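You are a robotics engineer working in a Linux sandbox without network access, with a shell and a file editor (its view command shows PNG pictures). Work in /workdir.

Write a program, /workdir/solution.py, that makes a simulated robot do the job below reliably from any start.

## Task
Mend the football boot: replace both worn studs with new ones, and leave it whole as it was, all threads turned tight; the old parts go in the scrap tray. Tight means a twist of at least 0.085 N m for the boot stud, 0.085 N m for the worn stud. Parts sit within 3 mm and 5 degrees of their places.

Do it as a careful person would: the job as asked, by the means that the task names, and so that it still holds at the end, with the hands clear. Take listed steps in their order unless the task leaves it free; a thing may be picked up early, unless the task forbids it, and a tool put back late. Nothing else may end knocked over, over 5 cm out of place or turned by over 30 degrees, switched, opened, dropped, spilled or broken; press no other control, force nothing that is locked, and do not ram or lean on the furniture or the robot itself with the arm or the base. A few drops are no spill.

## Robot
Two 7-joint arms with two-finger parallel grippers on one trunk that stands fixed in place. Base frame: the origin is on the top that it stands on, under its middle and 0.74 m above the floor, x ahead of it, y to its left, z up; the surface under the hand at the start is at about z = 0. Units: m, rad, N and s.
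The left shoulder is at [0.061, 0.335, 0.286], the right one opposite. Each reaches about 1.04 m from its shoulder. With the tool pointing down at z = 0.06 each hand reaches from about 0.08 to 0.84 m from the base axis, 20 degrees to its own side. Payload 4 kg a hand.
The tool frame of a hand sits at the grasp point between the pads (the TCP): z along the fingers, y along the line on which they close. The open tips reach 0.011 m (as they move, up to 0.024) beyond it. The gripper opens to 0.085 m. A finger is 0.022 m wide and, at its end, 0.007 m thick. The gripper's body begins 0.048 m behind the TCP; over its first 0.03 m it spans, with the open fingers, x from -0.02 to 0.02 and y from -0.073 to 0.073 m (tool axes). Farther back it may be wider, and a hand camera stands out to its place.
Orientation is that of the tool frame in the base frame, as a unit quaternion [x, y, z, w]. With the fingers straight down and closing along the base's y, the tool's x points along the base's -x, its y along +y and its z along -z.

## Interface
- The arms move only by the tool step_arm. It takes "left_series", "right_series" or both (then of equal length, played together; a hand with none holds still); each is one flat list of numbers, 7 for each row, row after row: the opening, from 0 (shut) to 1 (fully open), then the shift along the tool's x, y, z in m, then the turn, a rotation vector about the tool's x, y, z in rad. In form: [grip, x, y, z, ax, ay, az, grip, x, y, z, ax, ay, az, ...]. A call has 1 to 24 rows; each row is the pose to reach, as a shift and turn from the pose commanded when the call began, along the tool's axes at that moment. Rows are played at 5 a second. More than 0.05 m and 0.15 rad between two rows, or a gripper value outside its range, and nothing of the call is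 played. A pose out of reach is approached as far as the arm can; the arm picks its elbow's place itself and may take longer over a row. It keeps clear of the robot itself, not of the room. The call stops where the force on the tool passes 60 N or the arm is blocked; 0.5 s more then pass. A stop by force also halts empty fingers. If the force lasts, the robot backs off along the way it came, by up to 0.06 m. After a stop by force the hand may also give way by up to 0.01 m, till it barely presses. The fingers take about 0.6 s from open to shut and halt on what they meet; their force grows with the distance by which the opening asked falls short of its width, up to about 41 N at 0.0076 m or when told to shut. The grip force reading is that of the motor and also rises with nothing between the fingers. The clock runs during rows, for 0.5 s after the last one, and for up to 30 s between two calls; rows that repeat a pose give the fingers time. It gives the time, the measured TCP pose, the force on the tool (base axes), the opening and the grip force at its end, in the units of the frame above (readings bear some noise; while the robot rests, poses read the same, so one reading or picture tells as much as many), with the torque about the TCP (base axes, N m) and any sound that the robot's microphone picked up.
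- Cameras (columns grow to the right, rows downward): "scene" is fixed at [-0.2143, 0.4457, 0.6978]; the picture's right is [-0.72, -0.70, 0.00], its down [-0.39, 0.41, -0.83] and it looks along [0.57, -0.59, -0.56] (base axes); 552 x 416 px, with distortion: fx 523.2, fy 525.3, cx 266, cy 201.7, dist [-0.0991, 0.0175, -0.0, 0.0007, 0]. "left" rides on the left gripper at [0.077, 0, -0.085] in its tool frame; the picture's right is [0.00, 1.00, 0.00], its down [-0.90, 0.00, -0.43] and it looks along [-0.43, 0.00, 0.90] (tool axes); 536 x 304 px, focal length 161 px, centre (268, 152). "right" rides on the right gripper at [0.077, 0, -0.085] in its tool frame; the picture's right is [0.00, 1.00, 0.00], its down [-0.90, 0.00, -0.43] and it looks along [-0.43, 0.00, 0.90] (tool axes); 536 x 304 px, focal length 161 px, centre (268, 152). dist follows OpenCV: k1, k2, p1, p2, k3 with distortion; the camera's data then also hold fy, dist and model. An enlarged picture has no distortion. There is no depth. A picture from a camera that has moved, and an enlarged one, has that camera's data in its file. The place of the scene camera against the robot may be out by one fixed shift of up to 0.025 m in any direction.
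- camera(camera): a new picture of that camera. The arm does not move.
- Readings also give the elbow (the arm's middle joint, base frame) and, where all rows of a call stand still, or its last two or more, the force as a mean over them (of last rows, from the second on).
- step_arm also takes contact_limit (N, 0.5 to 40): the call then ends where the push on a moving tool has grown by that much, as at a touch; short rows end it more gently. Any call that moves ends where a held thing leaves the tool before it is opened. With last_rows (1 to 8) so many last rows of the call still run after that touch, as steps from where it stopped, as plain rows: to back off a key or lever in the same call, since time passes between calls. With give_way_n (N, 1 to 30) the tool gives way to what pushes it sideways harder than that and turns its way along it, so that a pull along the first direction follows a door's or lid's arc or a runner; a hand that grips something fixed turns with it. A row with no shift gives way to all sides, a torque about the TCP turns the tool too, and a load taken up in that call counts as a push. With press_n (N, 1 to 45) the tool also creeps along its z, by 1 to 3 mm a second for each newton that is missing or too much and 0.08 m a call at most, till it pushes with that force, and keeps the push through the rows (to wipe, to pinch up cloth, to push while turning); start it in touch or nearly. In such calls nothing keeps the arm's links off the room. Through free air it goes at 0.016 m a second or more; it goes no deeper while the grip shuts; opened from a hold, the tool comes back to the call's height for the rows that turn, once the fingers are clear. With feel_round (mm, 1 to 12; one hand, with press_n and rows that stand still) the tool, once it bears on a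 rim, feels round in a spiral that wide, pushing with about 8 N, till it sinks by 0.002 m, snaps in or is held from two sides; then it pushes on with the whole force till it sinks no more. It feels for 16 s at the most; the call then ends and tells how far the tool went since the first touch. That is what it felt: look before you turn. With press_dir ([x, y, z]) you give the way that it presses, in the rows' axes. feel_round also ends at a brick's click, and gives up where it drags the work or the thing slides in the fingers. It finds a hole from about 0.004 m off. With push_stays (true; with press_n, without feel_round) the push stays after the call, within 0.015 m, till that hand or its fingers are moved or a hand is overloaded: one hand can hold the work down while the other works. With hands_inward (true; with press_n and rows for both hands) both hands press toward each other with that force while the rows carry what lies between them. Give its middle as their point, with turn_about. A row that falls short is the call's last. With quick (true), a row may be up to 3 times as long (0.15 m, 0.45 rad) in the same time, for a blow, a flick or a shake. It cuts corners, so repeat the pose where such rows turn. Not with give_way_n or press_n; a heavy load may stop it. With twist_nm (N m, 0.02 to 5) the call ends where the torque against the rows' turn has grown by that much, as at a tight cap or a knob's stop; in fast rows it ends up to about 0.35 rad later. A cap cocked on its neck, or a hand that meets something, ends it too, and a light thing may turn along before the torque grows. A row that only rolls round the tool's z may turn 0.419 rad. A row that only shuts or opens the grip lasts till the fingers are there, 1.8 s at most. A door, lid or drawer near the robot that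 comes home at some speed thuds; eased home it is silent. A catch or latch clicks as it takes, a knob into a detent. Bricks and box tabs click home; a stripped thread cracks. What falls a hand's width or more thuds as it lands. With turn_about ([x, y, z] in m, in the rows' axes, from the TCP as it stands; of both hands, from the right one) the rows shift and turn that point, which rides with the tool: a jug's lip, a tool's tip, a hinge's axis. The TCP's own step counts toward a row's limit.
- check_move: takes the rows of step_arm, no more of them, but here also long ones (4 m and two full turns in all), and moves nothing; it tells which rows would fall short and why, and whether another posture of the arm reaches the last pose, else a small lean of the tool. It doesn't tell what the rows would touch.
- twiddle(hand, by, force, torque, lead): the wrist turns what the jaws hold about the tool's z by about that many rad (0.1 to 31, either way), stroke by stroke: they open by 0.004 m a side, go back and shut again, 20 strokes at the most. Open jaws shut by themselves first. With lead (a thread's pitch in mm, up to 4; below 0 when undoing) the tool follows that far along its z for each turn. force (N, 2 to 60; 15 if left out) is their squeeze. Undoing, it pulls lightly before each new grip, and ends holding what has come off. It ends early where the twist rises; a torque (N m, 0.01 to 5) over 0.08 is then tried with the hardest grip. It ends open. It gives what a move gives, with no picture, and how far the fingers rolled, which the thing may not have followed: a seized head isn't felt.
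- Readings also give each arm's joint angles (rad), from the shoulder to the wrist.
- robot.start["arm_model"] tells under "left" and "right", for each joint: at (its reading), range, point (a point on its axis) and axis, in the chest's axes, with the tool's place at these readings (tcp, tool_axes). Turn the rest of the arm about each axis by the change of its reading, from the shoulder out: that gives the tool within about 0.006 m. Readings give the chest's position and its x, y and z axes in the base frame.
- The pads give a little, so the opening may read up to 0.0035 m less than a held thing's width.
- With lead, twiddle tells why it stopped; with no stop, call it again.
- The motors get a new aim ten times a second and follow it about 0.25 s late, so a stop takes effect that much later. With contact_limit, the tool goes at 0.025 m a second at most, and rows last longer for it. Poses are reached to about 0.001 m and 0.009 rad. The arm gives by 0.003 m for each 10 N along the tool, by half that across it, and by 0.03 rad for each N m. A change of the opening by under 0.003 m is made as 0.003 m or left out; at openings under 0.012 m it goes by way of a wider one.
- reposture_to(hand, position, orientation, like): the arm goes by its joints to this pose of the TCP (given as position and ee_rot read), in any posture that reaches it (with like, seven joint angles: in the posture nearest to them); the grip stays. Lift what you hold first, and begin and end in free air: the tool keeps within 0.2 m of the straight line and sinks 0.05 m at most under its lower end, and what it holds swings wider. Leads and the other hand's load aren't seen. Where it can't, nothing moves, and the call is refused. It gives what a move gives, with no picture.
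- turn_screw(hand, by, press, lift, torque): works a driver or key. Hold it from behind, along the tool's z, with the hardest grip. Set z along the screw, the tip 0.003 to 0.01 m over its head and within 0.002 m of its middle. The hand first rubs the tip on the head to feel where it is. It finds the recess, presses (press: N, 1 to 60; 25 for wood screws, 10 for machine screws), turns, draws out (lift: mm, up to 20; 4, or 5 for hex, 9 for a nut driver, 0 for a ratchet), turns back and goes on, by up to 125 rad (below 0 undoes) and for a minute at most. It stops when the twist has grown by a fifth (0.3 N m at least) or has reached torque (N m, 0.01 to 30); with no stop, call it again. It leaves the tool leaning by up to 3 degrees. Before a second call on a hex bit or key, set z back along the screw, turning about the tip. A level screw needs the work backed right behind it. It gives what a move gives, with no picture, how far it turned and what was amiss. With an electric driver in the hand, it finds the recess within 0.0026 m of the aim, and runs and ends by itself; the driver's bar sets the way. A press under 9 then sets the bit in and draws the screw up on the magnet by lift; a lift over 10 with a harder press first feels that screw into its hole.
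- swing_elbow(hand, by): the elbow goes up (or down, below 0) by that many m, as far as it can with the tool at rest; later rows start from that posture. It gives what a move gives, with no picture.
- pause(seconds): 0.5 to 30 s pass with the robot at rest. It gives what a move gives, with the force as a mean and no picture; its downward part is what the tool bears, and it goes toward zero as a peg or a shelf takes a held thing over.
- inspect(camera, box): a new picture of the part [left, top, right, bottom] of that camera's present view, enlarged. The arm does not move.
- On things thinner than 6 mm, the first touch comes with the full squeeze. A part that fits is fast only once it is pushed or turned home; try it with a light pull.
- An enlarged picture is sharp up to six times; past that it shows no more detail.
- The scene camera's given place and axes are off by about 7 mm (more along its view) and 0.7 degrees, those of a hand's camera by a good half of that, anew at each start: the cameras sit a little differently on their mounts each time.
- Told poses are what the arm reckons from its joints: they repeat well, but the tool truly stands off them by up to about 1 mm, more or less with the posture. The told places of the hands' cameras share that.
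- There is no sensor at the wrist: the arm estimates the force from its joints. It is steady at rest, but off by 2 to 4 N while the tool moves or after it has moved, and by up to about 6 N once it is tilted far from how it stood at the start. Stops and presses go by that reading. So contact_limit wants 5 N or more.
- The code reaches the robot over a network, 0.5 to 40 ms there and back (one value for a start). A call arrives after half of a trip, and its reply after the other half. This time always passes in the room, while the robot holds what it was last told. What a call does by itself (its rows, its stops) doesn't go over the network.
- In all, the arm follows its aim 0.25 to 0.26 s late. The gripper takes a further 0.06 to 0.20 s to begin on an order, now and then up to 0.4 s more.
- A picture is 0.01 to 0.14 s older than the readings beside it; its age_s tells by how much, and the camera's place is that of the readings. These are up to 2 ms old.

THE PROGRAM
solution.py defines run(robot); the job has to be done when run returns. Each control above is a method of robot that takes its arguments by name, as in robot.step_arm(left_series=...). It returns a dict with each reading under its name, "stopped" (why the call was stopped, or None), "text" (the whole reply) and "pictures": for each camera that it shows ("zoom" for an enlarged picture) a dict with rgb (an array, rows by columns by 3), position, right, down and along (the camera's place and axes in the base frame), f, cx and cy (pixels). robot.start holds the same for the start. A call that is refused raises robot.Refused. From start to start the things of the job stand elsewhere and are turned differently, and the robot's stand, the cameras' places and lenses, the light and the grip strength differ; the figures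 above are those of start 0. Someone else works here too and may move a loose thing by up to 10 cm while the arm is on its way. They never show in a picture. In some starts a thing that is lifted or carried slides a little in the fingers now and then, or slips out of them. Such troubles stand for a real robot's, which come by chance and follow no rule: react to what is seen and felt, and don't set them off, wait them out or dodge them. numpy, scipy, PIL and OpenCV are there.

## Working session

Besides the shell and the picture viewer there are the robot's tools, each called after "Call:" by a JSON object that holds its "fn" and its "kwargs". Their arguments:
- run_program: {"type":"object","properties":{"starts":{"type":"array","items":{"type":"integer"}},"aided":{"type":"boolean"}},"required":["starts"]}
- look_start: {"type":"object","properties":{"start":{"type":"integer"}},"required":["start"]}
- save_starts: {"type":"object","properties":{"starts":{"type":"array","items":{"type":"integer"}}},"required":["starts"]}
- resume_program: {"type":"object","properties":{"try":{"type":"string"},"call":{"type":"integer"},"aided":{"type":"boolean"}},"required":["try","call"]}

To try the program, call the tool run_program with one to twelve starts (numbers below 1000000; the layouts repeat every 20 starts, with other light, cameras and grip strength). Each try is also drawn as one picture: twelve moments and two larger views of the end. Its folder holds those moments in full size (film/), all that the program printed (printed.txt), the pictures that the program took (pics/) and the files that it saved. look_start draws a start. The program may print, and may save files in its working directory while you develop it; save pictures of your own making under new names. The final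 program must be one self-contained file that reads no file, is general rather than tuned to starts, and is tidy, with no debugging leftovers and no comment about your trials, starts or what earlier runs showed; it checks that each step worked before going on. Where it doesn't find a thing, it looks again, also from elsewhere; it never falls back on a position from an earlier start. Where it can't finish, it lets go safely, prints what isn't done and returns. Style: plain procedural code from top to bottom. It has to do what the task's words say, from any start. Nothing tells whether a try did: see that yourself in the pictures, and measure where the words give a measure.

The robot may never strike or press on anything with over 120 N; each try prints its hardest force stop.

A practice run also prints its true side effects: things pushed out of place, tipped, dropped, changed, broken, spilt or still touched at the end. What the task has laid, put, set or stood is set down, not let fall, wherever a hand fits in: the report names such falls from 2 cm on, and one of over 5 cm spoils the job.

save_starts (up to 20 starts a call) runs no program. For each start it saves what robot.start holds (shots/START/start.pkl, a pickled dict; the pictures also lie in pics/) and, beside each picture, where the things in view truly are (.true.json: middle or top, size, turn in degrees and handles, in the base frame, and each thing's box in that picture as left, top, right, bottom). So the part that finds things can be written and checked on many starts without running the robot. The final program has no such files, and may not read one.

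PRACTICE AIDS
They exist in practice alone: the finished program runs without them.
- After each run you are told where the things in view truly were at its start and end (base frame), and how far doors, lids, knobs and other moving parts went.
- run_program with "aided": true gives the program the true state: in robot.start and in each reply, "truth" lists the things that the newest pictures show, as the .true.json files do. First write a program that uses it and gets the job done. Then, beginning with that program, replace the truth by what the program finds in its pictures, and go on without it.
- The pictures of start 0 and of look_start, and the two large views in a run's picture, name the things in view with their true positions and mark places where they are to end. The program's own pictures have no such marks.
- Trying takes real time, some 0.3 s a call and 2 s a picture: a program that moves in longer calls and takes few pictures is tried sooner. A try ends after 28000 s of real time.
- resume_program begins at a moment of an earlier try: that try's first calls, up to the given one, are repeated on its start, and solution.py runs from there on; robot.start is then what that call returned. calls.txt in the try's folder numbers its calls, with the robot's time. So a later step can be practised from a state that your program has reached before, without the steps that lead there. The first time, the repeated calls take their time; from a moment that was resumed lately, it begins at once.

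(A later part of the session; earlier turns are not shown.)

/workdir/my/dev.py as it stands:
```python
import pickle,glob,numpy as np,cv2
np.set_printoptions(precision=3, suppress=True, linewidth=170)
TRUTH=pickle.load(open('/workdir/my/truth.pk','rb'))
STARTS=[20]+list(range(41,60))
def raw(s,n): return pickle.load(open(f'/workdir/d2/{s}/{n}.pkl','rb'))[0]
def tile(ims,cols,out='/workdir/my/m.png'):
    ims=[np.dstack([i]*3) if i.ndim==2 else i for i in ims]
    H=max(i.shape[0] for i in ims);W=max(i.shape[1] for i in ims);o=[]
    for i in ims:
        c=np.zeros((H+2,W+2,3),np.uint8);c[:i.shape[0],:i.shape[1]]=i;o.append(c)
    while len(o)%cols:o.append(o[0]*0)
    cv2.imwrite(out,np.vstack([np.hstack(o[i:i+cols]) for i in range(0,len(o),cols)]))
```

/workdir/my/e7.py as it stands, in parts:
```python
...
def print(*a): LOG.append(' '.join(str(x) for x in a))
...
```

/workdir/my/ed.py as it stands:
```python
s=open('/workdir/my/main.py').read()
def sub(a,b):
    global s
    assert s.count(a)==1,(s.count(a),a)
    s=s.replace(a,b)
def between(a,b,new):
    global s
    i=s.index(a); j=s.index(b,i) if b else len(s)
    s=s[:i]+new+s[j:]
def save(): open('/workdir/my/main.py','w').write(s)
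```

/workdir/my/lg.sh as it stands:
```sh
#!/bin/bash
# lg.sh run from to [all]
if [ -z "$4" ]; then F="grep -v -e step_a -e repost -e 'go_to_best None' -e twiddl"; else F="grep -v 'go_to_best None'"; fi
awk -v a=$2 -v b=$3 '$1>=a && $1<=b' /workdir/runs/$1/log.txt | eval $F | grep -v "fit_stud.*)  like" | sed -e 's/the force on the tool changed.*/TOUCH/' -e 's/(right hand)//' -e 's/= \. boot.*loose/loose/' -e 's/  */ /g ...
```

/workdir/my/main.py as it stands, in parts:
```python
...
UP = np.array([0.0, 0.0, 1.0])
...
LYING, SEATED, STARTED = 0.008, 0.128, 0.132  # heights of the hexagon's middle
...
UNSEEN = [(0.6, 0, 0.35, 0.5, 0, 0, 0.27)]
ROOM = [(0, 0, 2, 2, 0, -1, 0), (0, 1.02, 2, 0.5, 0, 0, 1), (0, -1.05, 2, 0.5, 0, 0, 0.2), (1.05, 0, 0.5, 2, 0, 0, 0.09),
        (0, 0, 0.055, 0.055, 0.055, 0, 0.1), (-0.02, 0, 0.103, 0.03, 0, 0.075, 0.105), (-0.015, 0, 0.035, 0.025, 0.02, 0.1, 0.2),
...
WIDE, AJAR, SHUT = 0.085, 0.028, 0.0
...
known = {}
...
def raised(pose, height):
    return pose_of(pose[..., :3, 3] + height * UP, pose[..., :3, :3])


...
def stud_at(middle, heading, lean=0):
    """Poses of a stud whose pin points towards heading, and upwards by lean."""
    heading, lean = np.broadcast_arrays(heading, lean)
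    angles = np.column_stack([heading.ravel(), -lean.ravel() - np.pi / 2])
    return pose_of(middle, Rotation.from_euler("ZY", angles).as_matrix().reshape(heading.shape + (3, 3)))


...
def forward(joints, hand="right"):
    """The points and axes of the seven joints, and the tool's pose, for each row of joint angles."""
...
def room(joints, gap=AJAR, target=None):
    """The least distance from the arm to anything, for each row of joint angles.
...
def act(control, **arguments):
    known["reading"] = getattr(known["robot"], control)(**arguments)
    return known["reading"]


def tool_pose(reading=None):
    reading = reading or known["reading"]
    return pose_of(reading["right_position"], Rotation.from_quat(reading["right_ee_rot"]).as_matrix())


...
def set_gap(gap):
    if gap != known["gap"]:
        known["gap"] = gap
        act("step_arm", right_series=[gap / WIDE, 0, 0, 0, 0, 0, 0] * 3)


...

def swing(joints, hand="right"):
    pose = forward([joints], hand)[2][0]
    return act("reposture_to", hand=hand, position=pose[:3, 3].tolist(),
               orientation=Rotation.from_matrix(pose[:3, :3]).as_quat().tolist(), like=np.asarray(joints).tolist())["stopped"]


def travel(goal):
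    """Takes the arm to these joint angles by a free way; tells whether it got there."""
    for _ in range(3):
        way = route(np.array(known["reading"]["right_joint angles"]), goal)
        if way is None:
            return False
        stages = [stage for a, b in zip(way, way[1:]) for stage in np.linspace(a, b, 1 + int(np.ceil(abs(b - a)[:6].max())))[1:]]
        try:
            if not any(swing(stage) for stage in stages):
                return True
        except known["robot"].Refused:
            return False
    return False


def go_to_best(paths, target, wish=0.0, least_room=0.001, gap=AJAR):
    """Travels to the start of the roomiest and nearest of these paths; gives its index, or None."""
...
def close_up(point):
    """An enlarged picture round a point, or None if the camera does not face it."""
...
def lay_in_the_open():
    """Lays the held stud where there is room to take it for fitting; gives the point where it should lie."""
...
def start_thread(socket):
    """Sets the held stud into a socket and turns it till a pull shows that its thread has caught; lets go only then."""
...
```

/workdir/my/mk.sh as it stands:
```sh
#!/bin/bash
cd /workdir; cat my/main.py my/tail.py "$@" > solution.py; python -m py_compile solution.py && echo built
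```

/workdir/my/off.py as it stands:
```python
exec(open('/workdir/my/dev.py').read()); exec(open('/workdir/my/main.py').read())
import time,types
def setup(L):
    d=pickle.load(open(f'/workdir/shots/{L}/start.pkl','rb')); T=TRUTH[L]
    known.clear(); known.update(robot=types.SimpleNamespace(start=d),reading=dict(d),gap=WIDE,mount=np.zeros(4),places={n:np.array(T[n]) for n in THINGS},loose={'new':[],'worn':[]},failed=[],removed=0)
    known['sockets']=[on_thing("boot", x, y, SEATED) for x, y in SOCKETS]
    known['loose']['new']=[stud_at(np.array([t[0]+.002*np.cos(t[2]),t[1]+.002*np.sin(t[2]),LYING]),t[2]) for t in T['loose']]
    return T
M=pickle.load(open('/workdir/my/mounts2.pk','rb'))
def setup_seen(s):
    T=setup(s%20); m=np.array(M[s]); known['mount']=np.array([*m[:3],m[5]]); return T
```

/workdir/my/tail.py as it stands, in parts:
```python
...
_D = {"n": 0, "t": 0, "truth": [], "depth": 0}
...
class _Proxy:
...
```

```bash
cd /workdir; grep -v "step_a\|repost\|go_to_best None\|twiddl" runs/017_start32/log.txt | grep -v "fit_stud.*)  like" | grep -v "TRUE worn"| awk '$1>=80 && $1<330' | sed -e 's/= \. boot.*loose/loose/' -e 's/  */ /g' | cut -c1-170 | head -60
cat > my/t16.py <<'E'
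exec(open('my/off.py').read())
import sys
def load(run,k):
    known.clear(); known.update(pickle.load(open(f'runs/{run}/{k}.pkl','rb')))
    class Ref(Exception): pass
    known['robot']=types.SimpleNamespace(start=pickle.load(open(f'runs/{run}/start.pkl','rb')),Refused=Ref)
def swing(j,hand='right'):
    a=np.array(known['reading']['right_joint angles']); line=np.linspace(a,j,30); P=forward(line)[2][:,:3,3]
    d=P-np.linspace(P[0],P[-1],30)
    print(np.round(j,2),(P[-1]*1000).round(),'dev %.0f sink %.0f room %.0f'%(np.linalg.norm(d,axis=1).max()*1000,(min(P[0,2],P[-1,2])-P[:,2].min())*1000,room(line).min()*1000))
    known['reading']['right_joint angles']=list(j)
def stop(*a,**k): raise SystemExit
move=stop
load(sys.argv[1],sys.argv[2]); print(np.array(known['reading']['right_joint angles']))
start_thread(known['sockets'][int(sys.argv[3])]) if 'thread' in sys.argv[2] else lay_in_the_open()
E
python my/t16.py 017_start27 k116_start_thread 0;python my/t16.py 017_start39 k136_start_thread 3; python my/t16.py 017_start31 k149_lay_in_the_open
```

```text
 83 468 < survey loose P(280.6 -161.8 8.0 h-38 l-0) P(314.9 -170.1 8.0 h-126 l-0) P(343.2 127.2 24.0 h-26 l-52) P(261.2 6.2 24.0 h-48 l-52) P(500.8 122.6 8.0 h68 l-0) P(2
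 83 468 > take P(500.8 122.6 8.0 h68 l-0) new
 88 487 < go_to_best [0.5008 0.1226 0.0080] . = 0 of 1513 room 13 tool P(494.7 107.5 22.7 h-112 l30) q [ 0.3 0.9 -0. 2.3 0.8 -1.1 0.1]
 89 487 < take = False 
 89 487 > take P(280.6 -161.8 8.0 h-38 l-0) new
 92 500 < go_to_best [0.2806 -0.1618 0.0080] . = 1406 of 1513 room 4 tool P(281.4 -161.2 28.3 h112 l70) q [ 0.1 0.3 -0. 2.3 -0.6 0.7 -0.9]
 93 500 < fit_stud new [0.2806 -0.1618 0.0080] = (P(280.2 -158.6 8.0 h-36 l-0),0.674) TRUE boot [0.278, -0.159, 0.008] y-127.0 t90 like 0.74 0.03
100 515 < take = True 
100 515 > lay_in_the_open
102 521 < go_to_best [0.1200 -0.4200 0.0080] . = 132 of 180 room 24 tool P(420.0 -119.9 28.3 h-135 l70) q [ 0.6 0.8 -0. 1.4 0.1 1.3 0.1]
107 535 < lay_in_the_open = [0.4200 -0.1200 0.0080] 
108 535 < fit_stud new [0.4200 -0.1200 0.0080] = (P(420.6 -116.5 8.0 h56 l-0),0.664) TRUE boot [0.422, -0.119, 0.008] y-35.0 t90 like 0.73 0.02
108 535 > take P(420.6 -116.5 8.0 h56 l-0) new
109 538 < go_to_best [0.4206 -0.1165 0.0080] . = 28 of 1513 room 17 tool P(421.3 -115.5 26.9 h-124 l85) q [0.6 0.5 0. 1.8 0. 0.9 0.4]
110 538 < fit_stud new [0.4206 -0.1165 0.0080] = (P(420.9 -116.3 8.0 h54 l-0),0.598) TRUE boot [0.422, -0.119, 0.008] y-35.0 t90 like 0.82 0.05
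117 553 < take = True 
117 553 > lay_in_the_open
118 556 < go_to_best [0.1200 -0.4200 0.0080] . = 153 of 180 room 29 tool P(450.3 -58.7 26.6 h-105 l85) q [ 0.6 0.6 -0. 1.6 0.1 1. 0.6]
123 570 < lay_in_the_open = [0.4500 -0.0600 0.0080] 
124 570 < fit_stud new [0.4500 -0.0600 0.0080] = (P(449.6 -59.1 8.0 h76 l-0),0.614) TRUE boot [0.451, -0.062, 0.008] y-15.0 t90 like 0.85 0.03
124 570 > take P(449.6 -59.1 8.0 h76 l-0) new
129 586 < go_to_best [0.4496 -0.0591 0.0080] . = 0 of 1513 room 16 tool P(445.7 -74.9 22.7 h-104 l30) q [-0.3 0.9 -0. 2.3 1.6 -1. 0.1]
130 586 < fit_stud new [0.4496 -0.0591 0.0080] = (P(449.5 -57.2 8.0 h78 l-0),0.544) TRUE boot [0.451, -0.062, 0.008] y-15.0 t90 like 0.90 0.07
137 601 < take = True 
137 601 < fetch = True 
137 601 > start_thread [0.2816 0.1059 0.1280]
141 613 < go_to_best [0.2816 0.1059 0.1320] = 20 of 36 room 20 tool P(269.0 113.1 148.4 h-30 l60) q [ 1.4 0.4 -0. 2. 0.8 0.7 1.5]
177 693 < start_thread = False 
177 693 > lay_in_the_open
181 706 < go_to_best [0.1200 -0.4200 0.0080] . = 156 of 180 room 15 tool P(449.9 193.6 22.5 h-90 l30) q [ 0.4 1. 0. 1.9 1.3 -1. -0.3]
186 720 < lay_in_the_open = [0.4500 0.2100 0.0080] 
186 720 > fetch new .
186 720 > survey . new 0.025
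193 732 < fit_stud new [0.4560 0.2080 0.0080] = (P(455.3 205.6 8.0 h-110 l12),0.502) TRUE boot [0.453, 0.204, 0.008] y-7.0 t102 like 0.92 0.04
194 732 < fit_stud new [0.3160 -0.1700 0.0080] = (P(315.2 -170.4 8.0 h-126 l-0),0.497) TRUE boot [0.315, -0.167, 0.008] y144.0 t90 like 0.85 0.09
213 752 < survey loose P(455.3 205.6 8.0 h-110 l12) P(315.2 -170.4 8.0 h-126 l-0) P(343.5 126.9 24.0 h-26 l-52) P(262.9 218.5 12.0 h150 l90) P(261.5 266.9 12.0 h-90 l90)
213 752 > take P(455.3 205.6 8.0 h-110 l12) new
216 764 < go_to_best [0.4553 0.2056 0.0080] . = 31 of 1513 room 30 tool P(455.3 205.6 26.0 h70 l90) q [ 1. 1. 0.1 0.8 -0. 1.3 -2.8]
217 764 < fit_stud new [0.4553 0.2056 0.0080] = (P(455.5 208.5 8.0 h80 l12),0.535) TRUE boot [0.453, 0.204, 0.008] y-7.0 t102 like 0.87 0.08
218 767 < go_to_best [0.4555 0.2085 0.0080] . = 787 of 1513 room 27 tool P(455.5 208.5 26.0 h80 l90) q [ 0.9 1. 0. 0.8 -0. 1.4 -2.7]
219 767 < fit_stud new [0.4555 0.2085 0.0080] = (P(455.0 208.7 8.0 h86 l12),0.517) TRUE boot [0.453, 0.204, 0.008] y-7.0 t102 like 0.85 0.09
226 782 < take = True 
226 782 > lay_in_the_open
227 785 < go_to_best [0.1200 -0.4200 0.0080] . = 162 of 189 room 33 tool P(449.8 183.9 26.4 h90 l78) q [ 1. 1.2 0.1 0.3 0.1 1.8 -2.5]
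232 800 < lay_in_the_open = [0.4500 0.1800 0.0080] 
233 800 < fit_stud new [0.4500 0.1800 0.0080] = (P(451.2 179.2 8.0 h88 l12),0.567) TRUE boot [0.45, 0.175, 0.008] y-2.0 t102 like 0.85 0.05
233 800 > take P(451.2 179.2 8.0 h88 l12) new
234 802 < go_to_best [0.4512 0.1792 0.0080] . = 793 of 1513 room 31 tool P(451.3 181.6 27.5 h88 l80) q [ 1. 1.2 0. 0.4 0.1 1.7 -2.6]
235 802 < fit_stud new [0.4512 0.1792 0.0080] = (P(451.1 179.1 8.0 h90 l12),0.555) TRUE boot [0.45, 0.175, 0.008] y-2.0 t102 like 0.86 0.06
242 816 < take = True 
242 816 > lay_in_the_open
243 820 < go_to_best [0.1200 -0.4200 0.0080] . = 156 of 189 room 25 tool P(451.8 -53.1 27.0 h75 l68) q [ 0.8 0.9 0. 1.2 0.2 1.4 -2.7]
248 834 < lay_in_the_open = [0.4500 -0.0600 0.0080] 
249 834 < fit_stud new [0.4500 -0.0600 0.0080] = (P(449.9 -62.8 8.0 h74 l-0),0.548) TRUE boot [0.448, -0.065, 0.008] y-16.0 t102 like 0.87 0.03
249 834 > take P(449.9 -62.8 8.0 h74 l-0) new
254 851 < go_to_best [0.4499 -0.0628 0.0080] . = 0 of 1513 room 16 tool P(445.4 -78.5 22.7 h-106 l30) q [-0.3 0.9 -0. 2.3 1.5 -1. 0.1]
255 851 < fit_stud new [0.4499 -0.0628 0.0080] = (P(446.8 -61.9 8.0 h76 l-0),0.490) TRUE boot [0.448, -0.065, 0.008] y-16.0 t102 like 0.93 0.06
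262 866 < take = True 
262 866 < fetch = True 
262 866 > start_thread [0.2816 0.1059 0.1280]
[-0.433  0.916 -0.024  2.243  1.981 -1.021  0.012]
[-0.4   0.22  0.01  2.07  2.22 -1.5  -0.76] [ 361. -194.  333.] dev 35 sink 0 room 41
[ 0.08  0.26  0.01  1.9   1.75 -0.68 -0.38] [593. -98. 353.] dev 22 sink 9 room 38
[ 0.57  0.3   0.01  1.73  1.28  0.13 -0.01] [653.  -3. 402.] dev 28 sink 0 room 60
[1.05 0.34 0.   1.56 0.82 0.95 0.36] [493.  58. 361.] dev 30 sink 0 room 68
[ 1.54  0.38 -0.    1.39  0.35  1.77  0.73] [174.  15. 348.] dev 27 sink 11 room 36
[1.54 0.54 0.   1.69 0.35 1.33 0.57] [174.  15. 188.] dev 9 sink 0 room 25
[ 0.63   1.007 -0.037  1.702 -2.602 -1.433  0.222]
[ 0.63  0.41 -0.04  1.7  -2.6  -1.43  0.22] [ 422. -245.  262.] dev 15 sink 0 room 32
[ 0.78  0.23 -0.02  1.78 -1.65 -0.48  0.28] [594.  19. 437.] dev 80 sink 0 room 24
[ 0.93  0.04 -0.01  1.86 -0.71  0.47  0.34] [304. 163. 413.] dev 82 sink 0 room 140
[ 1.08 -0.14  0.    1.94  0.24  1.42  0.39] [ 230. -164.  331.] dev 71 sink 12 room 145
[1.08 0.56 0.   1.64 0.24 1.42 0.39] [283. -62. 189.] dev 19 sink 0 room 26
[ 0.791  0.735 -0.009  2.208 -2.843 -1.063  0.068]
[ 0.71  0.38 -0.01  2.23 -1.87 -0.45 -0.38] [ 462. -151.  144.] dev 52 sink 13 room 29
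[ 0.62  0.02 -0.    2.26 -0.9   0.17 -0.83] [408. -29. 277.] dev 47 sink 0 room 27
[ 0.54 -0.33  0.    2.29  0.07  0.78 -1.28] [ 306. -201.  282.] dev 41 sink 0 room 112
[ 0.54  0.27  0.    2.29  0.07  0.78 -1.28] [ 262. -227.  126.] dev 12 sink 0 room 53
```

```bash
cd /workdir; cat > my/x1.py <<'E'
def mend():
    swing([0, -0.2, 0, 0.9, 0, 0.9, known["reading"]["left_joint angles"][6]], "left")
    set_gap(AJAR)
    Q=lambda: np.array(known["reading"]["right_joint angles"])
    def tr(q,name=''):
        t=known["reading"]["time"]
        try: swing(q); print('ok ',name,np.round(q,2),'err',abs(Q()-q).max().round(3),'dt %.1f'%(known["reading"]["time"]-t)); return True
        except known["robot"].Refused as e: print('REF',name,np.round(q,2),'from',Q().round(2)); return False
    def goto(q,n):
        for s in np.linspace(Q(),q,n+1)[1:]: tr(s)
    goto([0.08,0,0,1.6,0,0.7,-0.38],2)
    a=np.array([0.08,0.26,0.01,1.9,1.75,-0.68,-0.38]); b=np.array([0.57,0.3,0.01,1.73,1.28,0.13,-0.01]); c=np.array([1.05,0.34,0,1.56,0.82,0.95,0.36])
    tr(np.array([0.08,0,0,1.6,0,-0.68,-0.38])); goto(a,2)
    if tr(b,'b'): tr(a)
    if tr(c,'c'): tr(a)
    goto(c,6)
    a=np.array([0.78,0.23,-0.02,1.78,-1.65,-0.48,0.28]); b=np.array([0.93,0.04,-0.01,1.86,-0.71,0.47,0.34])
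    goto(b,2)
    if not tr(a,'a2'): goto(a,4)
    if not tr(b,'b2'): goto(b,4)
E
my/mk.sh my/x1.py
```

```text
built
```

Call:
{"fn": "run_program", "kwargs": {"starts": [27], "aided": true}}

```text
start 27: the program ran to its end; ended at 67 s after 22 calls; force stops 0; side effects: none; picture: runs/018_start27/film.png
truly, at the start (base frame, m): boot stud middle [0.308, -0.208, 0.008], turned -50.0 degrees; boot stud middle [0.221, 0.004, 0.13], turned 180.0 degrees; boot stud middle [0.174, -0.128, 0.13], turned 180.0 degrees; boot stud middle [0.173, -0.181, 0.13], turned 180.0 degrees; boot stud middle [0.231, -0.181, 0.13], turned 180.0 degrees; worn stud middle [0.183, 0.004, 0.127], turned 180.0 degrees; worn stud middle [0.235, -0.128, 0.127], turned 180.0 degrees; scrap tin top [0.175, 0.145, 0.004], turned -90.0 degrees; stud chart middle [0.548, -0.082, 0.133], turned -87.0 degrees; dubbin can middle [0.59, -0.58, 0.039], turned -90.0 degrees; stud holder middle [0.185, -0.315, 0.011], turned -90.0 degrees
truly, at the end (base frame, m): boot stud middle [0.308, -0.208, 0.008], turned -50.0 degrees; boot stud middle [0.221, 0.004, 0.13], turned 180.0 degrees; boot stud middle [0.174, -0.128, 0.13], turned 180.0 degrees; boot stud middle [0.173, -0.181, 0.13], turned 180.0 degrees; boot stud middle [0.231, -0.181, 0.13], turned 180.0 degrees; worn stud middle [0.183, 0.004, 0.127], turned 180.0 degrees; worn stud middle [0.235, -0.128, 0.127], turned 180.0 degrees; scrap tin top [0.175, 0.145, 0.004], turned -90.0 degrees
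ok   [ 0.29  0.18  0.55  1.58 -0.16  1.06 -1.45] err 0.032 dt 3.8
ok   [ 0.08  0.    0.    1.6   0.    0.7  -0.38] err 0.157 dt 3.8
ok   [ 0.08  0.    0.    1.6   0.   -0.68 -0.38] err 0.015 dt 4.7
ok   [ 0.07  0.13 -0.    1.75  0.88 -0.68 -0.38] err 0.033 dt 3.2
ok   [ 0.08  0.26  0.01  1.9   1.75 -0.68 -0.38] err 0.036 dt 3.3
ok  b [ 0.57  0.3   0.01  1.73  1.28  0.13 -0.01] err 0.02 dt 3.0
ok   [ 0.08  0.26  0.01  1.9   1.75 -0.68 -0.38] err 0.014 dt 3.1
ok  c [1.05 0.34 0.   1.56 0.82 0.95 0.36] err 0.031 dt 5.4
ok   [ 0.08  0.26  0.01  1.9   1.75 -0.68 -0.38] err 0.02 dt 5.4
ok   [ 0.26  0.27  0.02  1.84  1.59 -0.41 -0.25] err 0.048 dt 1.5
ok   [ 0.41  0.29  0.02  1.79  1.44 -0.14 -0.13] err 0.029 dt 1.6
ok   [ 0.57  0.3   0.02  1.73  1.28  0.13 -0.01] err 0.008 dt 1.4
ok   [0.73 0.31 0.01 1.67 1.13 0.4  0.11] err 0.008 dt 1.6
ok   [0.89 0.33 0.   1.62 0.97 0.68 0.24] err 0.015 dt 1.5
ok   [1.05 0.34 0.   1.56 0.82 0.95 0.36] err 0.021 dt 1.5
ok   [ 0.98  0.19 -0.02  1.71  0.06  0.71  0.35] err 0.064 dt 2.9
ok   [ 0.93  0.04 -0.01  1.86 -0.71  0.47  0.34] err 0.086 dt 3.0
ok  a2 [ 0.78  0.23 -0.02  1.78 -1.65 -0.48  0.28] err 0.01 dt 3.5
ok  b2 [ 0.93  0.04 -0.01  1.86 -0.71  0.47  0.34] err 0.042 dt 3.4
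```

```bash
cd /workdir; cat > my/resume.py <<'E'
def resume(robot, run, k):
    start = _pickle.load(open(f"/workdir/runs/{run}/start.pkl", "rb"))
    known.clear(); known.update(_pickle.load(open(f"/workdir/runs/{run}/{k}.pkl", "rb")))
    p = _Proxy(robot); p.start = start; known["robot"] = p
    act("pause", seconds=0.5)
E
cat > my/x2.py <<'E'
def run(robot):
    resume(robot,'017_start27','k116_start_thread')
    Q=lambda: np.array(known["reading"]["right_joint angles"])
    def tr(q,name=''):
        t=known["reading"]["time"]
        try: swing(q); print('ok ',name,np.round(q,2),'err',abs(Q()-q).max().round(3),'dt %.1f'%(known["reading"]["time"]-t)); return True
        except known["robot"].Refused as e: print('REF',name,np.round(q,2),'from',Q().round(2)); return False
    a=Q(); b=np.array([0.57,0.3,0.01,1.73,1.28,0.13,-0.01])
    if tr(b,'b'): tr(a)
    for j in range(7):
        for d in (-.4,.4):
            q=a.copy(); q[j]+=d
            if room([q])[0]>0.02 and tr(q,f'j{j}'): tr(a)
    for s in np.linspace(a,b,5)[1:]:
        if not tr(s): break
    move(raised(tool_pose(),.1)); print(Q()); tr(b-[0,.2,0,0,0,0,0])
E
my/mk.sh my/resume.py my/x2.py
```

```text
built
```

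Call:
{"fn": "resume_program", "kwargs": {"try": "017_start27", "call": 118, "aided": true}}

```text
start 27: the program ran to its end; ended at 636 s after 32 calls; force stops 0; side effects: boot stud is still touched; picture: runs/019_start27/film.png
truly, at the start (base frame, m): boot stud middle [0.308, -0.208, 0.008], turned -50.0 degrees; boot stud middle [0.221, 0.004, 0.13], turned 180.0 degrees; boot stud middle [0.174, -0.128, 0.13], turned 180.0 degrees; boot stud middle [0.173, -0.181, 0.13], turned 180.0 degrees; boot stud middle [0.231, -0.181, 0.13], turned 180.0 degrees; worn stud middle [0.183, 0.004, 0.127], turned 180.0 degrees; worn stud middle [0.235, -0.128, 0.127], turned 180.0 degrees; scrap tin top [0.175, 0.145, 0.004], turned -90.0 degrees; stud chart middle [0.548, -0.082, 0.133], turned -87.0 degrees; dubbin can middle [0.59, -0.58, 0.039], turned -90.0 degrees; stud holder middle [0.185, -0.315, 0.011], turned -90.0 degrees
truly, at the end (base frame, m): boot stud middle [0.64, -0.019, 0.526], turned -23.0 degrees; boot stud middle [0.221, 0.004, 0.13], turned 180.0 degrees; boot stud middle [0.174, -0.128, 0.13], turned 180.0 degrees; boot stud middle [0.173, -0.181, 0.13], turned 180.0 degrees; boot stud middle [0.231, -0.181, 0.13], turned 180.0 degrees; worn stud middle [0.168, 0.117, 0.013], turned -180.0 degrees; worn stud middle [0.168, 0.165, 0.013], turned -180.0 degrees; scrap tin top [0.175, 0.145, 0.004], turned -90.0 degrees
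REF b [ 0.57  0.3   0.01  1.73  1.28  0.13 -0.01] from [ 0.06  0.26 -0.02  1.9   1.76 -0.68 -0.39]
ok  j0 [-0.34  0.26 -0.02  1.9   1.76 -0.68 -0.39] err 0.017 dt 2.0
ok   [ 0.06  0.26 -0.02  1.9   1.76 -0.68 -0.39] err 0.005 dt 1.8
ok  j0 [ 0.46  0.26 -0.02  1.9   1.76 -0.68 -0.39] err 0.016 dt 1.9
ok   [ 0.06  0.26 -0.02  1.9   1.76 -0.68 -0.39] err 0.012 dt 2.5
ok  j1 [ 0.06 -0.14 -0.02  1.9   1.76 -0.68 -0.39] err 0.011 dt 1.8
ok   [ 0.06  0.26 -0.02  1.9   1.76 -0.68 -0.39] err 0.005 dt 2.4
ok  j2 [ 0.06  0.26 -0.42  1.9   1.76 -0.68 -0.39] err 0.016 dt 1.8
ok   [ 0.06  0.26 -0.02  1.9   1.76 -0.68 -0.39] err 0.009 dt 2.5
ok  j2 [ 0.06  0.26  0.38  1.9   1.76 -0.68 -0.39] err 0.006 dt 1.7
ok   [ 0.06  0.26 -0.02  1.9   1.76 -0.68 -0.39] err 0.002 dt 2.5
ok  j3 [ 0.06  0.26 -0.02  1.5   1.76 -0.68 -0.39] err 0.105 dt 1.8
ok   [ 0.06  0.26 -0.02  1.9   1.76 -0.68 -0.39] err 0.005 dt 1.7
ok  j3 [ 0.06  0.26 -0.02  2.3   1.76 -0.68 -0.39] err 0.016 dt 1.8
ok   [ 0.06  0.26 -0.02  1.9   1.76 -0.68 -0.39] err 0.016 dt 1.7
ok  j4 [ 0.06  0.26 -0.02  1.9   1.36 -0.68 -0.39] err 0.051 dt 1.9
ok   [ 0.06  0.26 -0.02  1.9   1.76 -0.68 -0.39] err 0.025 dt 1.9
ok  j5 [ 0.06  0.26 -0.02  1.9   1.76 -1.08 -0.39] err 0.042 dt 1.9
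ok   [ 0.06  0.26 -0.02  1.9   1.76 -0.68 -0.39] err 0.017 dt 1.8
ok  j5 [ 0.06  0.26 -0.02  1.9   1.76 -0.28 -0.39] err 0.01 dt 1.9
ok   [ 0.06  0.26 -0.02  1.9   1.76 -0.68 -0.39] err 0.014 dt 1.9
ok  j6 [ 0.06  0.26 -0.02  1.9   1.76 -0.68 -0.79] err 0.009 dt 1.9
ok   [ 0.06  0.26 -0.02  1.9   1.76 -0.68 -0.39] err 0.014 dt 1.9
ok  j6 [ 0.06  0.26 -0.02  1.9   1.76 -0.68  0.01] err 0.035 dt 1.9
ok   [ 0.06  0.26 -0.02  1.9   1.76 -0.68 -0.39] err 0.016 dt 1.9
ok   [ 0.19  0.27 -0.01  1.86  1.64 -0.48 -0.29] err 0.012 dt 1.3
ok   [ 0.31  0.28 -0.    1.81  1.52 -0.27 -0.2 ] err 0.056 dt 1.3
ok   [ 0.44  0.29  0.    1.77  1.4  -0.07 -0.1 ] err 0.038 dt 1.3
ok   [ 0.57  0.3   0.01  1.73  1.28  0.13 -0.01] err 0.02 dt 1.3
[ 0.188  0.265 -0.497  1.48   0.721  0.433  0.658]
ok   [ 0.57  0.1   0.01  1.73  1.28  0.13 -0.01] err 0.013 dt 2.6
```

```bash
cd /workdir; my/lg.sh 017_start32 130 177 all | cut -c1-110; grep "< start_thread\|< grip_on\|fit_stud.*l-90" runs/017_start32/log.txt | sed 's/  */ /g' | cut -c1-170; grep -o "mount.*loose" runs/017*/log.txt | uniq
```

```text
130 586 < fit_stud new [0.4496 -0.0591 0.0080] = (P(449.5 -57.2 8.0 h78 l-0),0.544) TRUE boot [0.451, -0.062, 
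131 587 - step_a 428.7 -157.5 72.4 g28.3 F [0.0, 1.2, -2.7] 
132 590 - step_a 440.8 -99.0 37.7 g28.3 F [0.3, -1.4, -0.5] 
133 593 - step_a 445.8 -72.5 27.1 g28.3 F [0.0, -1.3, -1.7] 
134 594 - step_a 446.2 -73.3 22.5 g28.3 F [-0.2, -0.4, -1.2] 
135 596 - step_a 446.2 -73.3 22.5 g18.5 F [-0.3, -0.3, -1.1] 
136 596 - step_a 445.7 -76.3 28.9 g18.5 F [-0.3, 0.3, -2.7] 
137 601 - step_a 428.3 -157.7 72.9 g18.5 F [0.7, 1.4, -2.0] 
137 601 < take = True 
137 601 < fetch = True 
137 601 > start_thread [0.2816 0.1059 0.1280]
138 605 - repost 474.1 -1.5 140.5 g16.5 F [0.5, 0.9, -0.2] 
139 605 REFUSED reposture_to it found no way there; nothing moved
140 612 - repost 269.7 109.0 329.3 g16.5 F [1.5, 0.4, -3.0] 
141 613 - repost 267.9 101.1 187.5 g16.5 F [-0.4, 0.1, 0.5] 
141 613 < go_to_best [0.2816 0.1059 0.1320] = 20 of 36 room 20 tool P(269.0 113.1 148.4 h-30 l60) q [ 1.4 0.4 
142 615 - step_a 267.7 100.9 158.0 g16.5 F [0.9, 0.7, 0.2] 
143 616 - step_a 268.3 100.6 153.7 g16.5 F [1.2, 0.6, 0.0] 
144 619 - step_a 268.0 100.6 146.2 g16.5 F [0.6, -1.1, 1.7] stopped in row 12 : TOUCH
145 621 - step_a 269.1 112.6 146.0 g16.5 F [-1.1, -2.0, 6.6] 
146 624 - step_a 269.4 113.0 152.4 g16.0 F [-0.6, 0.6, -0.7] 
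147 626 - step_a 264.8 99.4 157.3 g16.0 F [1.4, 1.6, 0.4] 
148 627 - step_a 264.9 100.3 153.8 g16.0 F [1.0, 1.1, 1.0] 
149 630 - step_a 265.7 99.6 146.0 g16.0 F [1.0, 0.5, 1.1] stopped in row 14 : TOUCH
150 633 - step_a 266.3 111.5 145.8 g16.0 F [-1.4, -2.8, 7.2] 
151 635 - step_a 266.0 111.4 152.1 g16.0 F [0.9, 0.4, -0.2] 
152 638 - step_a 270.4 102.1 157.7 g16.0 F [-0.6, 0.5, -0.9] 
153 639 - step_a 271.7 101.4 152.8 g16.0 F [-1.2, 0.7, -0.5] 
154 641 - step_a 271.0 101.7 148.2 g16.0 F [0.0, 0.0, -0.7] stopped in row 10 : TOUCH
155 644 - step_a 271.2 114.0 146.4 g16.0 F [-2.1, -3.7, 4.5] 
156 646 - step_a 272.2 113.9 153.6 g16.0 F [1.8, -0.8, -0.4] 
157 649 - step_a 268.9 98.3 157.2 g16.0 F [1.3, 2.5, -1.4] 
158 650 - step_a 269.0 97.8 153.0 g16.0 F [2.8, 0.4, -0.4] 
159 653 - step_a 269.1 98.3 146.0 g16.0 F [1.2, 0.8, 1.0] stopped in row 12 : TOUCH
160 656 - step_a 269.0 110.8 146.0 g16.0 F [-0.8, -0.4, 6.9] 
161 658 - step_a 270.0 110.3 151.8 g16.0 F [0.5, 0.8, -0.6] 
162 661 - step_a 266.9 104.0 158.1 g16.0 F [0.9, 1.1, -1.0] 
163 661 - step_a 266.8 104.1 152.9 g16.0 F [0.2, 0.7, 0.3] 
164 664 - step_a 267.6 103.1 147.4 g16.0 F [0.4, 0.0, 0.8] stopped in row 11 : TOUCH
165 667 - step_a 267.8 115.9 146.6 g16.0 F [-1.6, -2.9, 7.1] 
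166 669 - step_a 268.0 115.6 152.5 g16.0 F [0.7, 0.1, -0.1] 
167 672 - step_a 262.2 98.5 157.7 g16.0 F [1.3, -0.5, -0.9] 
168 673 - step_a 262.5 99.4 153.7 g16.0 F [1.0, -0.2, 0.3] 
169 676 - step_a 262.8 98.8 145.1 g16.0 F [-0.7, -0.8, -0.2] stopped in row 14 : TOUCH
170 679 - step_a 262.1 112.4 143.1 g16.0 F [-2.0, -0.6, 4.9] 
171 681 - step_a 263.9 111.5 148.6 g16.0 F [0.7, 0.1, 0.0] 
172 684 - step_a 273.6 102.4 158.2 g16.0 F [-0.9, 0.8, -0.7] 
173 685 - step_a 273.2 102.9 153.1 g16.0 F [0.6, 0.9, 0.5] 
174 687 - step_a 272.9 102.5 149.6 g16.0 F [-0.2, 0.5, 0.2] stopped in row 9 : TOUCH
175 690 - step_a 273.6 115.5 148.3 g16.0 F [-1.3, -1.8, 4.3] 
176 692 - step_a 274.4 115.0 155.3 g16.0 F [-0.2, 1.2, -0.1] 
177 693 - step_a 274.9 115.0 196.5 g16.0 F [-0.2, -0.2, 0.3] 
177 693 < start_thread = False 
177 693 > lay_in_the_open
 14 32 < fit_stud worn [0.2830 0.1040 0.1280] = (P(281.6 105.9 128.0 h30 l-90),0.576) TRUE worn [0.283, 0.104, 0.127] y180.0 t0 like 0.03 0.95
 17 36 < grip_on = True 
 38 230 < fit_stud worn [0.3350 -0.0280 0.1280] = (P(335.2 -28.4 128.0 h30 l-90),0.554) TRUE worn [0.335, -0.028, 0.127] y180.0 t0 like 0.03 0.99
 41 233 < grip_on = True 
177 693 < start_thread = False 
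301 958 < start_thread = False 
428 1208 < start_thread = True 
431 1212 < fit_stud new [0.2816 0.1059 0.1320] = (P(283.1 103.4 132.0 h40 l-90),0.384) TRUE boot [0.283, 0.104, 0.134] y71.0 t0 like 0.88 0.05
431 1212 < grip_on = False 
544 1440 < start_thread = False 
686 1727 < start_thread = False 
runs/017_start27/log.txt:mount [-0.0041 0.0024 0.0054 0.0026] loose
runs/017_start31/log.txt:mount [0.0011 -0.0031 -0.0005 0.0020] loose
runs/017_start32/log.txt:mount [-0.0052 -0.0023 0.0059 0.0001] loose
runs/017_start39/log.txt:mount [0.0007 -0.0031 0.0034 -0.0000] loose
```

```bash
cd /workdir; cat > my/gaps.py <<'E'
import sys,re
for run in sys.argv[1:]:
    last=None; o=[]; ctx=''
    for l in open(f'/workdir/runs/{run}/log.txt'):
        m=re.search(r'> (\w+)',l)
        if m: ctx=m.group(1)
        m=re.search(r'- (\w+) (\S+) (\S+) (\S+) g([\d.-]+)',l)
        if m:
            g=float(m.group(5))
            if last is not None and last<23 and g<last-.25: o.append(f"{l.split()[0]}:{ctx[:7]}:{m.group(1)[:4]} z{float(m.group(4)):.0f} {last}>{g}")
            last=g
    print(run,'; '.join(o))
E
python my/gaps.py 017_start32 017_start27 017_start31 017_start39 015_start10;  my/lg.sh 017_start39 82 105 all | cut -c1-150
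```

```text
017_start32 119:lay_in_:step z35 18.5>17.9; 138:start_t:repo z140 18.5>16.5; 146:start_t:step z152 16.5>16.0; 263:start_t:repo z133 18.5>16.0; 424:start_t:step z146 18.5>17.9; 425:start_t:step z146 17.9>16.0; 502:take:step z73 18.5>17.9; 510:start_t:step z166 17.9>16.0; 547:lay_in_:repo z153 16.0>15.7; 610:take:step z126 18.5>15.7; 653:start_t:step z159 18.5>17.9
017_start27 
017_start31 92:take:step z33 15.2>14.8; 93:take:step z35 14.8>0.0
017_start39 
015_start10 115:start_t:step z147 18.5>17.9; 286:start_t:step z147 18.5>17.9; 292:start_t:step z147 17.9>16.1; 406:start_t:step z148 18.5>17.9; 413:start_t:step z148 17.9>16.1; 438:lay_in_:repo z175 16.1>0.0
 82 478 - step_a 280.1 -269.9 340.2 g28.4 F [0.0, 0.4, 0.4] 
 83 481 - repost 212.9 -175.8 210.6 g28.4 F [2.2, -0.6, 1.1] 
 84 484 - repost 106.0 -185.9 109.9 g28.4 F [0.5, -0.5, 2.0] 
 84 484 < go_to_best [0.1112 -0.2511 0.0080] . = 388 of 1513 room 18 tool P(112.3 -242.9 28.0 h-84 l55) q [1.5 0.5 0. 2.2 0.1 1. 0.1]
 85 484 < fit_stud new [0.1112 -0.2511 0.0080] = (P(109.4 -250.7 8.0 h6 l-0),0.572) TRUE boot [0.109, -0.247, 0.008] y-85.0 t90 like 0.81 0.01
 86 485 - step_a 105.0 -185.4 109.9 g28.4 F [1.5, 0.1, 2.8] 
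 87 489 - step_a 108.4 -226.2 53.1 g28.4 F [1.1, -0.2, 1.8] 
 88 491 - step_a 110.6 -241.8 31.5 g28.4 F [1.3, -1.0, 0.2] 
 89 492 - step_a 111.0 -242.9 27.9 g28.4 F [0.6, -0.9, 1.7] 
 90 494 - step_a 110.3 -242.3 28.1 g22.3 F [0.4, -0.6, 0.8] 
 91 495 - step_a 110.7 -241.5 34.4 g22.3 F [0.4, -0.8, 1.0] 
 92 499 - step_a 104.8 -185.0 110.3 g22.3 F [1.1, -1.2, 0.9] 
 92 499 < take = True 
 92 499 > lay_in_the_open
 93 502 - repost 104.1 -184.9 271.0 g22.3 F [-0.9, -1.3, 1.9] 
 94 505 - repost 275.2 -192.4 207.0 g22.3 F [1.8, 0.4, -0.8] 
 95 508 - repost 394.0 -406.8 110.0 g22.3 F [1.1, 0.0, -1.5] 
 95 508 < go_to_best [0.1200 -0.4200 0.0080] . = 57 of 168 room 32 tool P(338.0 -392.0 28.1 h165 l55) q [-0.2 0.8 0. 1.6 -0. 1.4 -0. ]
 96 512 - step_a 337.1 -391.2 35.8 g22.3 F [0.9, 1.2, -0.9] 
 97 515 - step_a 338.2 -392.1 27.9 g22.3 F [1.5, 1.7, -0.3] stopped in row 12 : TOUCH
 98 517 - step_a 338.2 -392.0 27.9 g28.1 F [1.5, 1.9, -0.6] 
 99 517 - step_a 338.9 -392.6 34.6 g28.4 F [0.6, 1.0, -2.3] 
100 522 - step_a 393.8 -406.4 110.2 g28.4 F [0.9, 0.9, -1.4] 
100 522 < lay_in_the_open = [0.3300 -0.3900 0.0080] 
101 522 < fit_stud new [0.3300 -0.3900 0.0080] = (P(329.5 -392.4 8.0 h-104 l-0),0.683) TRUE boot [0.334, -0.391, 0.008] y165.0 t90 like 0.74 0.01
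101 522 > take P(329.5 -392.4 8.0 h-104 l-0) new
102 525 - repost 431.5 -415.1 334.7 g28.4 F [0.0, 0.9, -1.0] 
103 528 - repost 684.6 -230.4 406.8 g28.4 F [-2.5, 1.2, 0.1] 
104 531 - repost 726.4 -204.2 441.8 g27.7 F [-6.5, -1.6, 0.9] stopped : the force on the tool passed its limit at 68 N (the readings are from after th
105 531 REFUSED reposture_to it found no way there; nothing moved
```

```bash
cd /workdir; python - <<'E'
exec(open('/workdir/my/ed.py').read())
sub("(1.05, 0, 0.5, 2, 0, 0, 0.09),","(1.05, 0, 0.5, 2, 0, 0, 0.09), (1.18, 0, 0.5, 2, 0, 0, 1.5),")
between('def swing(joints','def travel(goal)','''def swing(joints, hand="right"):
    """Moves an arm by its joints, in halves where the robot refuses the whole way; tells why it stopped short, or None."""
    pose, now = forward([joints], hand)[2][0], np.array(known["reading"][hand + "_joint angles"])
    try:
        return act("reposture_to", hand=hand, position=pose[:3, 3].tolist(),
                   orientation=Rotation.from_matrix(pose[:3, :3]).as_quat().tolist(), like=np.asarray(joints).tolist())["stopped"]
    except known["robot"].Refused:
        return "refused" if abs(joints - now).max() < 0.2 else swing((now + joints) / 2, hand) or swing(joints, hand)


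''')
sub('''        try:
            if not any(swing(stage) for stage in stages):
                return True
        except known["robot"].Refused:
            return False
''','''        if not any(swing(stage) for stage in stages):
            return True
        move(raised(tool_pose(), 0.03), contact_limit=15)
''')
save()
E
cat > my/x3.py <<'E'
def inhand(name):
    v=close_up((tool_pose()@known['held'])[:3,3]); T=_D['truth']; T=T['things'] if isinstance(T,dict) else T
    tp=tool_pose(); t=min([t for t in T if 'stud' in t['name'] and 'centre' in t],key=lambda t:np.linalg.norm(t['centre']-tp[:3,3]))
    c=(np.linalg.inv(tp)@[*t['centre'],1])[:3]; ex=tp@known['held']
    print(name,_D['n'],'g%.1f'%(known['reading']['right_finger_gap']*1000),'gf',known['reading']['right_gripper_force'],'centre in tool',(c*1000).round(1),'tilt',t['tilt'],'exp tilt %.0f'%np.degrees(np.arccos(ex[2,2])),'yaw',t['yaw'])
_swing=swing
def swing(j,hand='right'):
    r=_swing(j,hand); inhand('swing'); return r
def run(robot):
    resume(robot,'017_start32','k137_start_thread')
    print('exp centre',((known['held']@[0,0,.00235,1])[:3]*1000).round(1)); inhand('start')
    middle=np.array([*known['sockets'][0][:2],STARTED]); h=np.radians(np.arange(0,360,10))
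    P=stud_at(middle+.04*UP,h,-np.pi/2)@np.linalg.inv(known['held'])
    b=go_to_best(P[:,None],middle)
    for i in range(4):
        move(raised(P[b],.1)); inhand('up'); move(P[b]); inhand('down')
    for i in range(3):
        act('pause',seconds=10); inhand('pause')
    move(raised(P[b],-.03)); inhand('low')
E
my/mk.sh my/resume.py my/x3.py
```

```text
built
```

Call:
{"fn": "resume_program", "kwargs": {"try": "017_start32", "call": 137, "aided": true}}

```text
start 32: the program ran to its end; ended at 659 s after 36 calls; force stops 0; side effects: boot stud is still touched; picture: runs/020_start32/film.png
truly, at the start (base frame, m): boot stud middle [0.315, -0.167, 0.008], turned 144.0 degrees; boot stud middle [0.322, 0.104, 0.13], turned 180.0 degrees; boot stud middle [0.274, -0.028, 0.13], turned 180.0 degrees; boot stud middle [0.278, -0.159, 0.008], turned -127.0 degrees; boot stud middle [0.273, -0.081, 0.13], turned 180.0 degrees; boot stud middle [0.331, -0.081, 0.13], turned 180.0 degrees; worn stud middle [0.283, 0.104, 0.127], turned 180.0 degrees; worn stud middle [0.335, -0.028, 0.127], turned 180.0 degrees; scrap tin top [0.275, 0.245, 0.004], turned -90.0 degrees; stud chart middle [0.627, -0.082, 0.133], turned -103.0 degrees; scrap tray middle [0.275, 0.245, 0.014], turned -90.0 degrees; stud holder middle [0.285, -0.215, 0.011], turned -90.0 degrees; dubbin can middle [0.69, -0.48, 0.039], turned -90.0 degrees
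truly, at the end (base frame, m): boot stud middle [0.315, -0.167, 0.008], turned 144.0 degrees; boot stud middle [0.322, 0.104, 0.13], turned 180.0 degrees; boot stud middle [0.274, -0.028, 0.13], turned 180.0 degrees; boot stud middle [0.277, 0.104, 0.146], turned 150.0 degrees; boot stud middle [0.273, -0.081, 0.13], turned 180.0 degrees; boot stud middle [0.331, -0.081, 0.13], turned 180.0 degrees; worn stud middle [0.262, 0.219, 0.013], turned -180.0 degrees; worn stud middle [0.261, 0.267, 0.013], turned 180.0 degrees; scrap tin top [0.275, 0.245, 0.004], turned -90.0 degrees; scrap tray middle [0.275, 0.245, 0.014], turned -90.0 degrees; stud holder middle [0.285, -0.215, 0.011], turned -90.0 degrees; stud chart middle [0.627, -0.082, 0.133], turned -103.0 degrees
exp centre [-5.7  0.  19.4]
start 2 g18.5 gf 41.5 centre in tool [-7.1 -0.7 17.4] tilt 90 exp tilt 90 yaw -10.0
swing 4 g16.5 gf 42.2 centre in tool [-4.5 -0.5 16.9] tilt 44 exp tilt 42 yaw 100.0
swing 7 g16.5 gf 41.8 centre in tool [-5.4  0.  16.4] tilt 28 exp tilt 27 yaw 130.0
swing 9 g16.5 gf 41.8 centre in tool [-5.5  0.6 16.1] tilt 17 exp tilt 17 yaw 150.0
swing 10 g16.5 gf 41.8 centre in tool [-5.5  0.6 16.1] tilt 17 exp tilt 17 yaw 150.0
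swing 12 g16.5 gf 41.9 centre in tool [-4.7  0.7 16.4] tilt 3 exp tilt 0 yaw 148.0
up 14 g16.5 gf 41.9 centre in tool [-4.9 -0.  16.5] tilt 3 exp tilt 0 yaw 148.0
down 16 g16.5 gf 41.5 centre in tool [-5.1  0.3 16.5] tilt 3 exp tilt 0 yaw 148.0
up 18 g16.5 gf 41.6 centre in tool [-4.8  0.1 16.6] tilt 2 exp tilt 0 yaw 148.0
down 20 g16.5 gf 41.9 centre in tool [-4.4  0.4 16.1] tilt 3 exp tilt 0 yaw 148.0
up 22 g16.5 gf 41.8 centre in tool [-5.3  0.4 16. ] tilt 3 exp tilt 0 yaw 148.0
down 24 g16.0 gf 41.8 centre in tool [-3.2  0.6 16.7] tilt 2 exp tilt 0 yaw 150.0
up 26 g16.0 gf 42.0 centre in tool [-3.5  0.9 16. ] tilt 2 exp tilt 0 yaw 150.0
down 28 g16.0 gf 42.2 centre in tool [-3.   1.  16.1] tilt 2 exp tilt 0 yaw 150.0
pause 30 g16.0 gf 41.7 centre in tool [-2.6  0.9 16.3] tilt 2 exp tilt 0 yaw 150.0
pause 32 g16.0 gf 41.5 centre in tool [-2.6  0.9 16.3] tilt 2 exp tilt 0 yaw 150.0
pause 34 g16.0 gf 42.2 centre in tool [-2.6  0.9 16.3] tilt 2 exp tilt 0 yaw 150.0
low 36 g16.0 gf 41.6 centre in tool [-2.6  0.2 15.9] tilt 1 exp tilt 0 yaw 150.0
```

```bash
cd /workdir; python - <<'E'
exec(open('my/dev.py').read())
ims=[]
for n in (2,4,12,22,24,36):
    p=pickle.load(open(f'runs/020_start32/p{n:03d}.pkl','rb'))[0]['zoom']
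    a=(255*(p['rgb'][:,130:410,::-1]/255.)**0.8).astype('uint8'); ims.append(cv2.resize(a,None,fx=1.6,fy=1.6,interpolation=cv2.INTER_CUBIC))
tile(ims,3)
E
```

```text
(no output)
```

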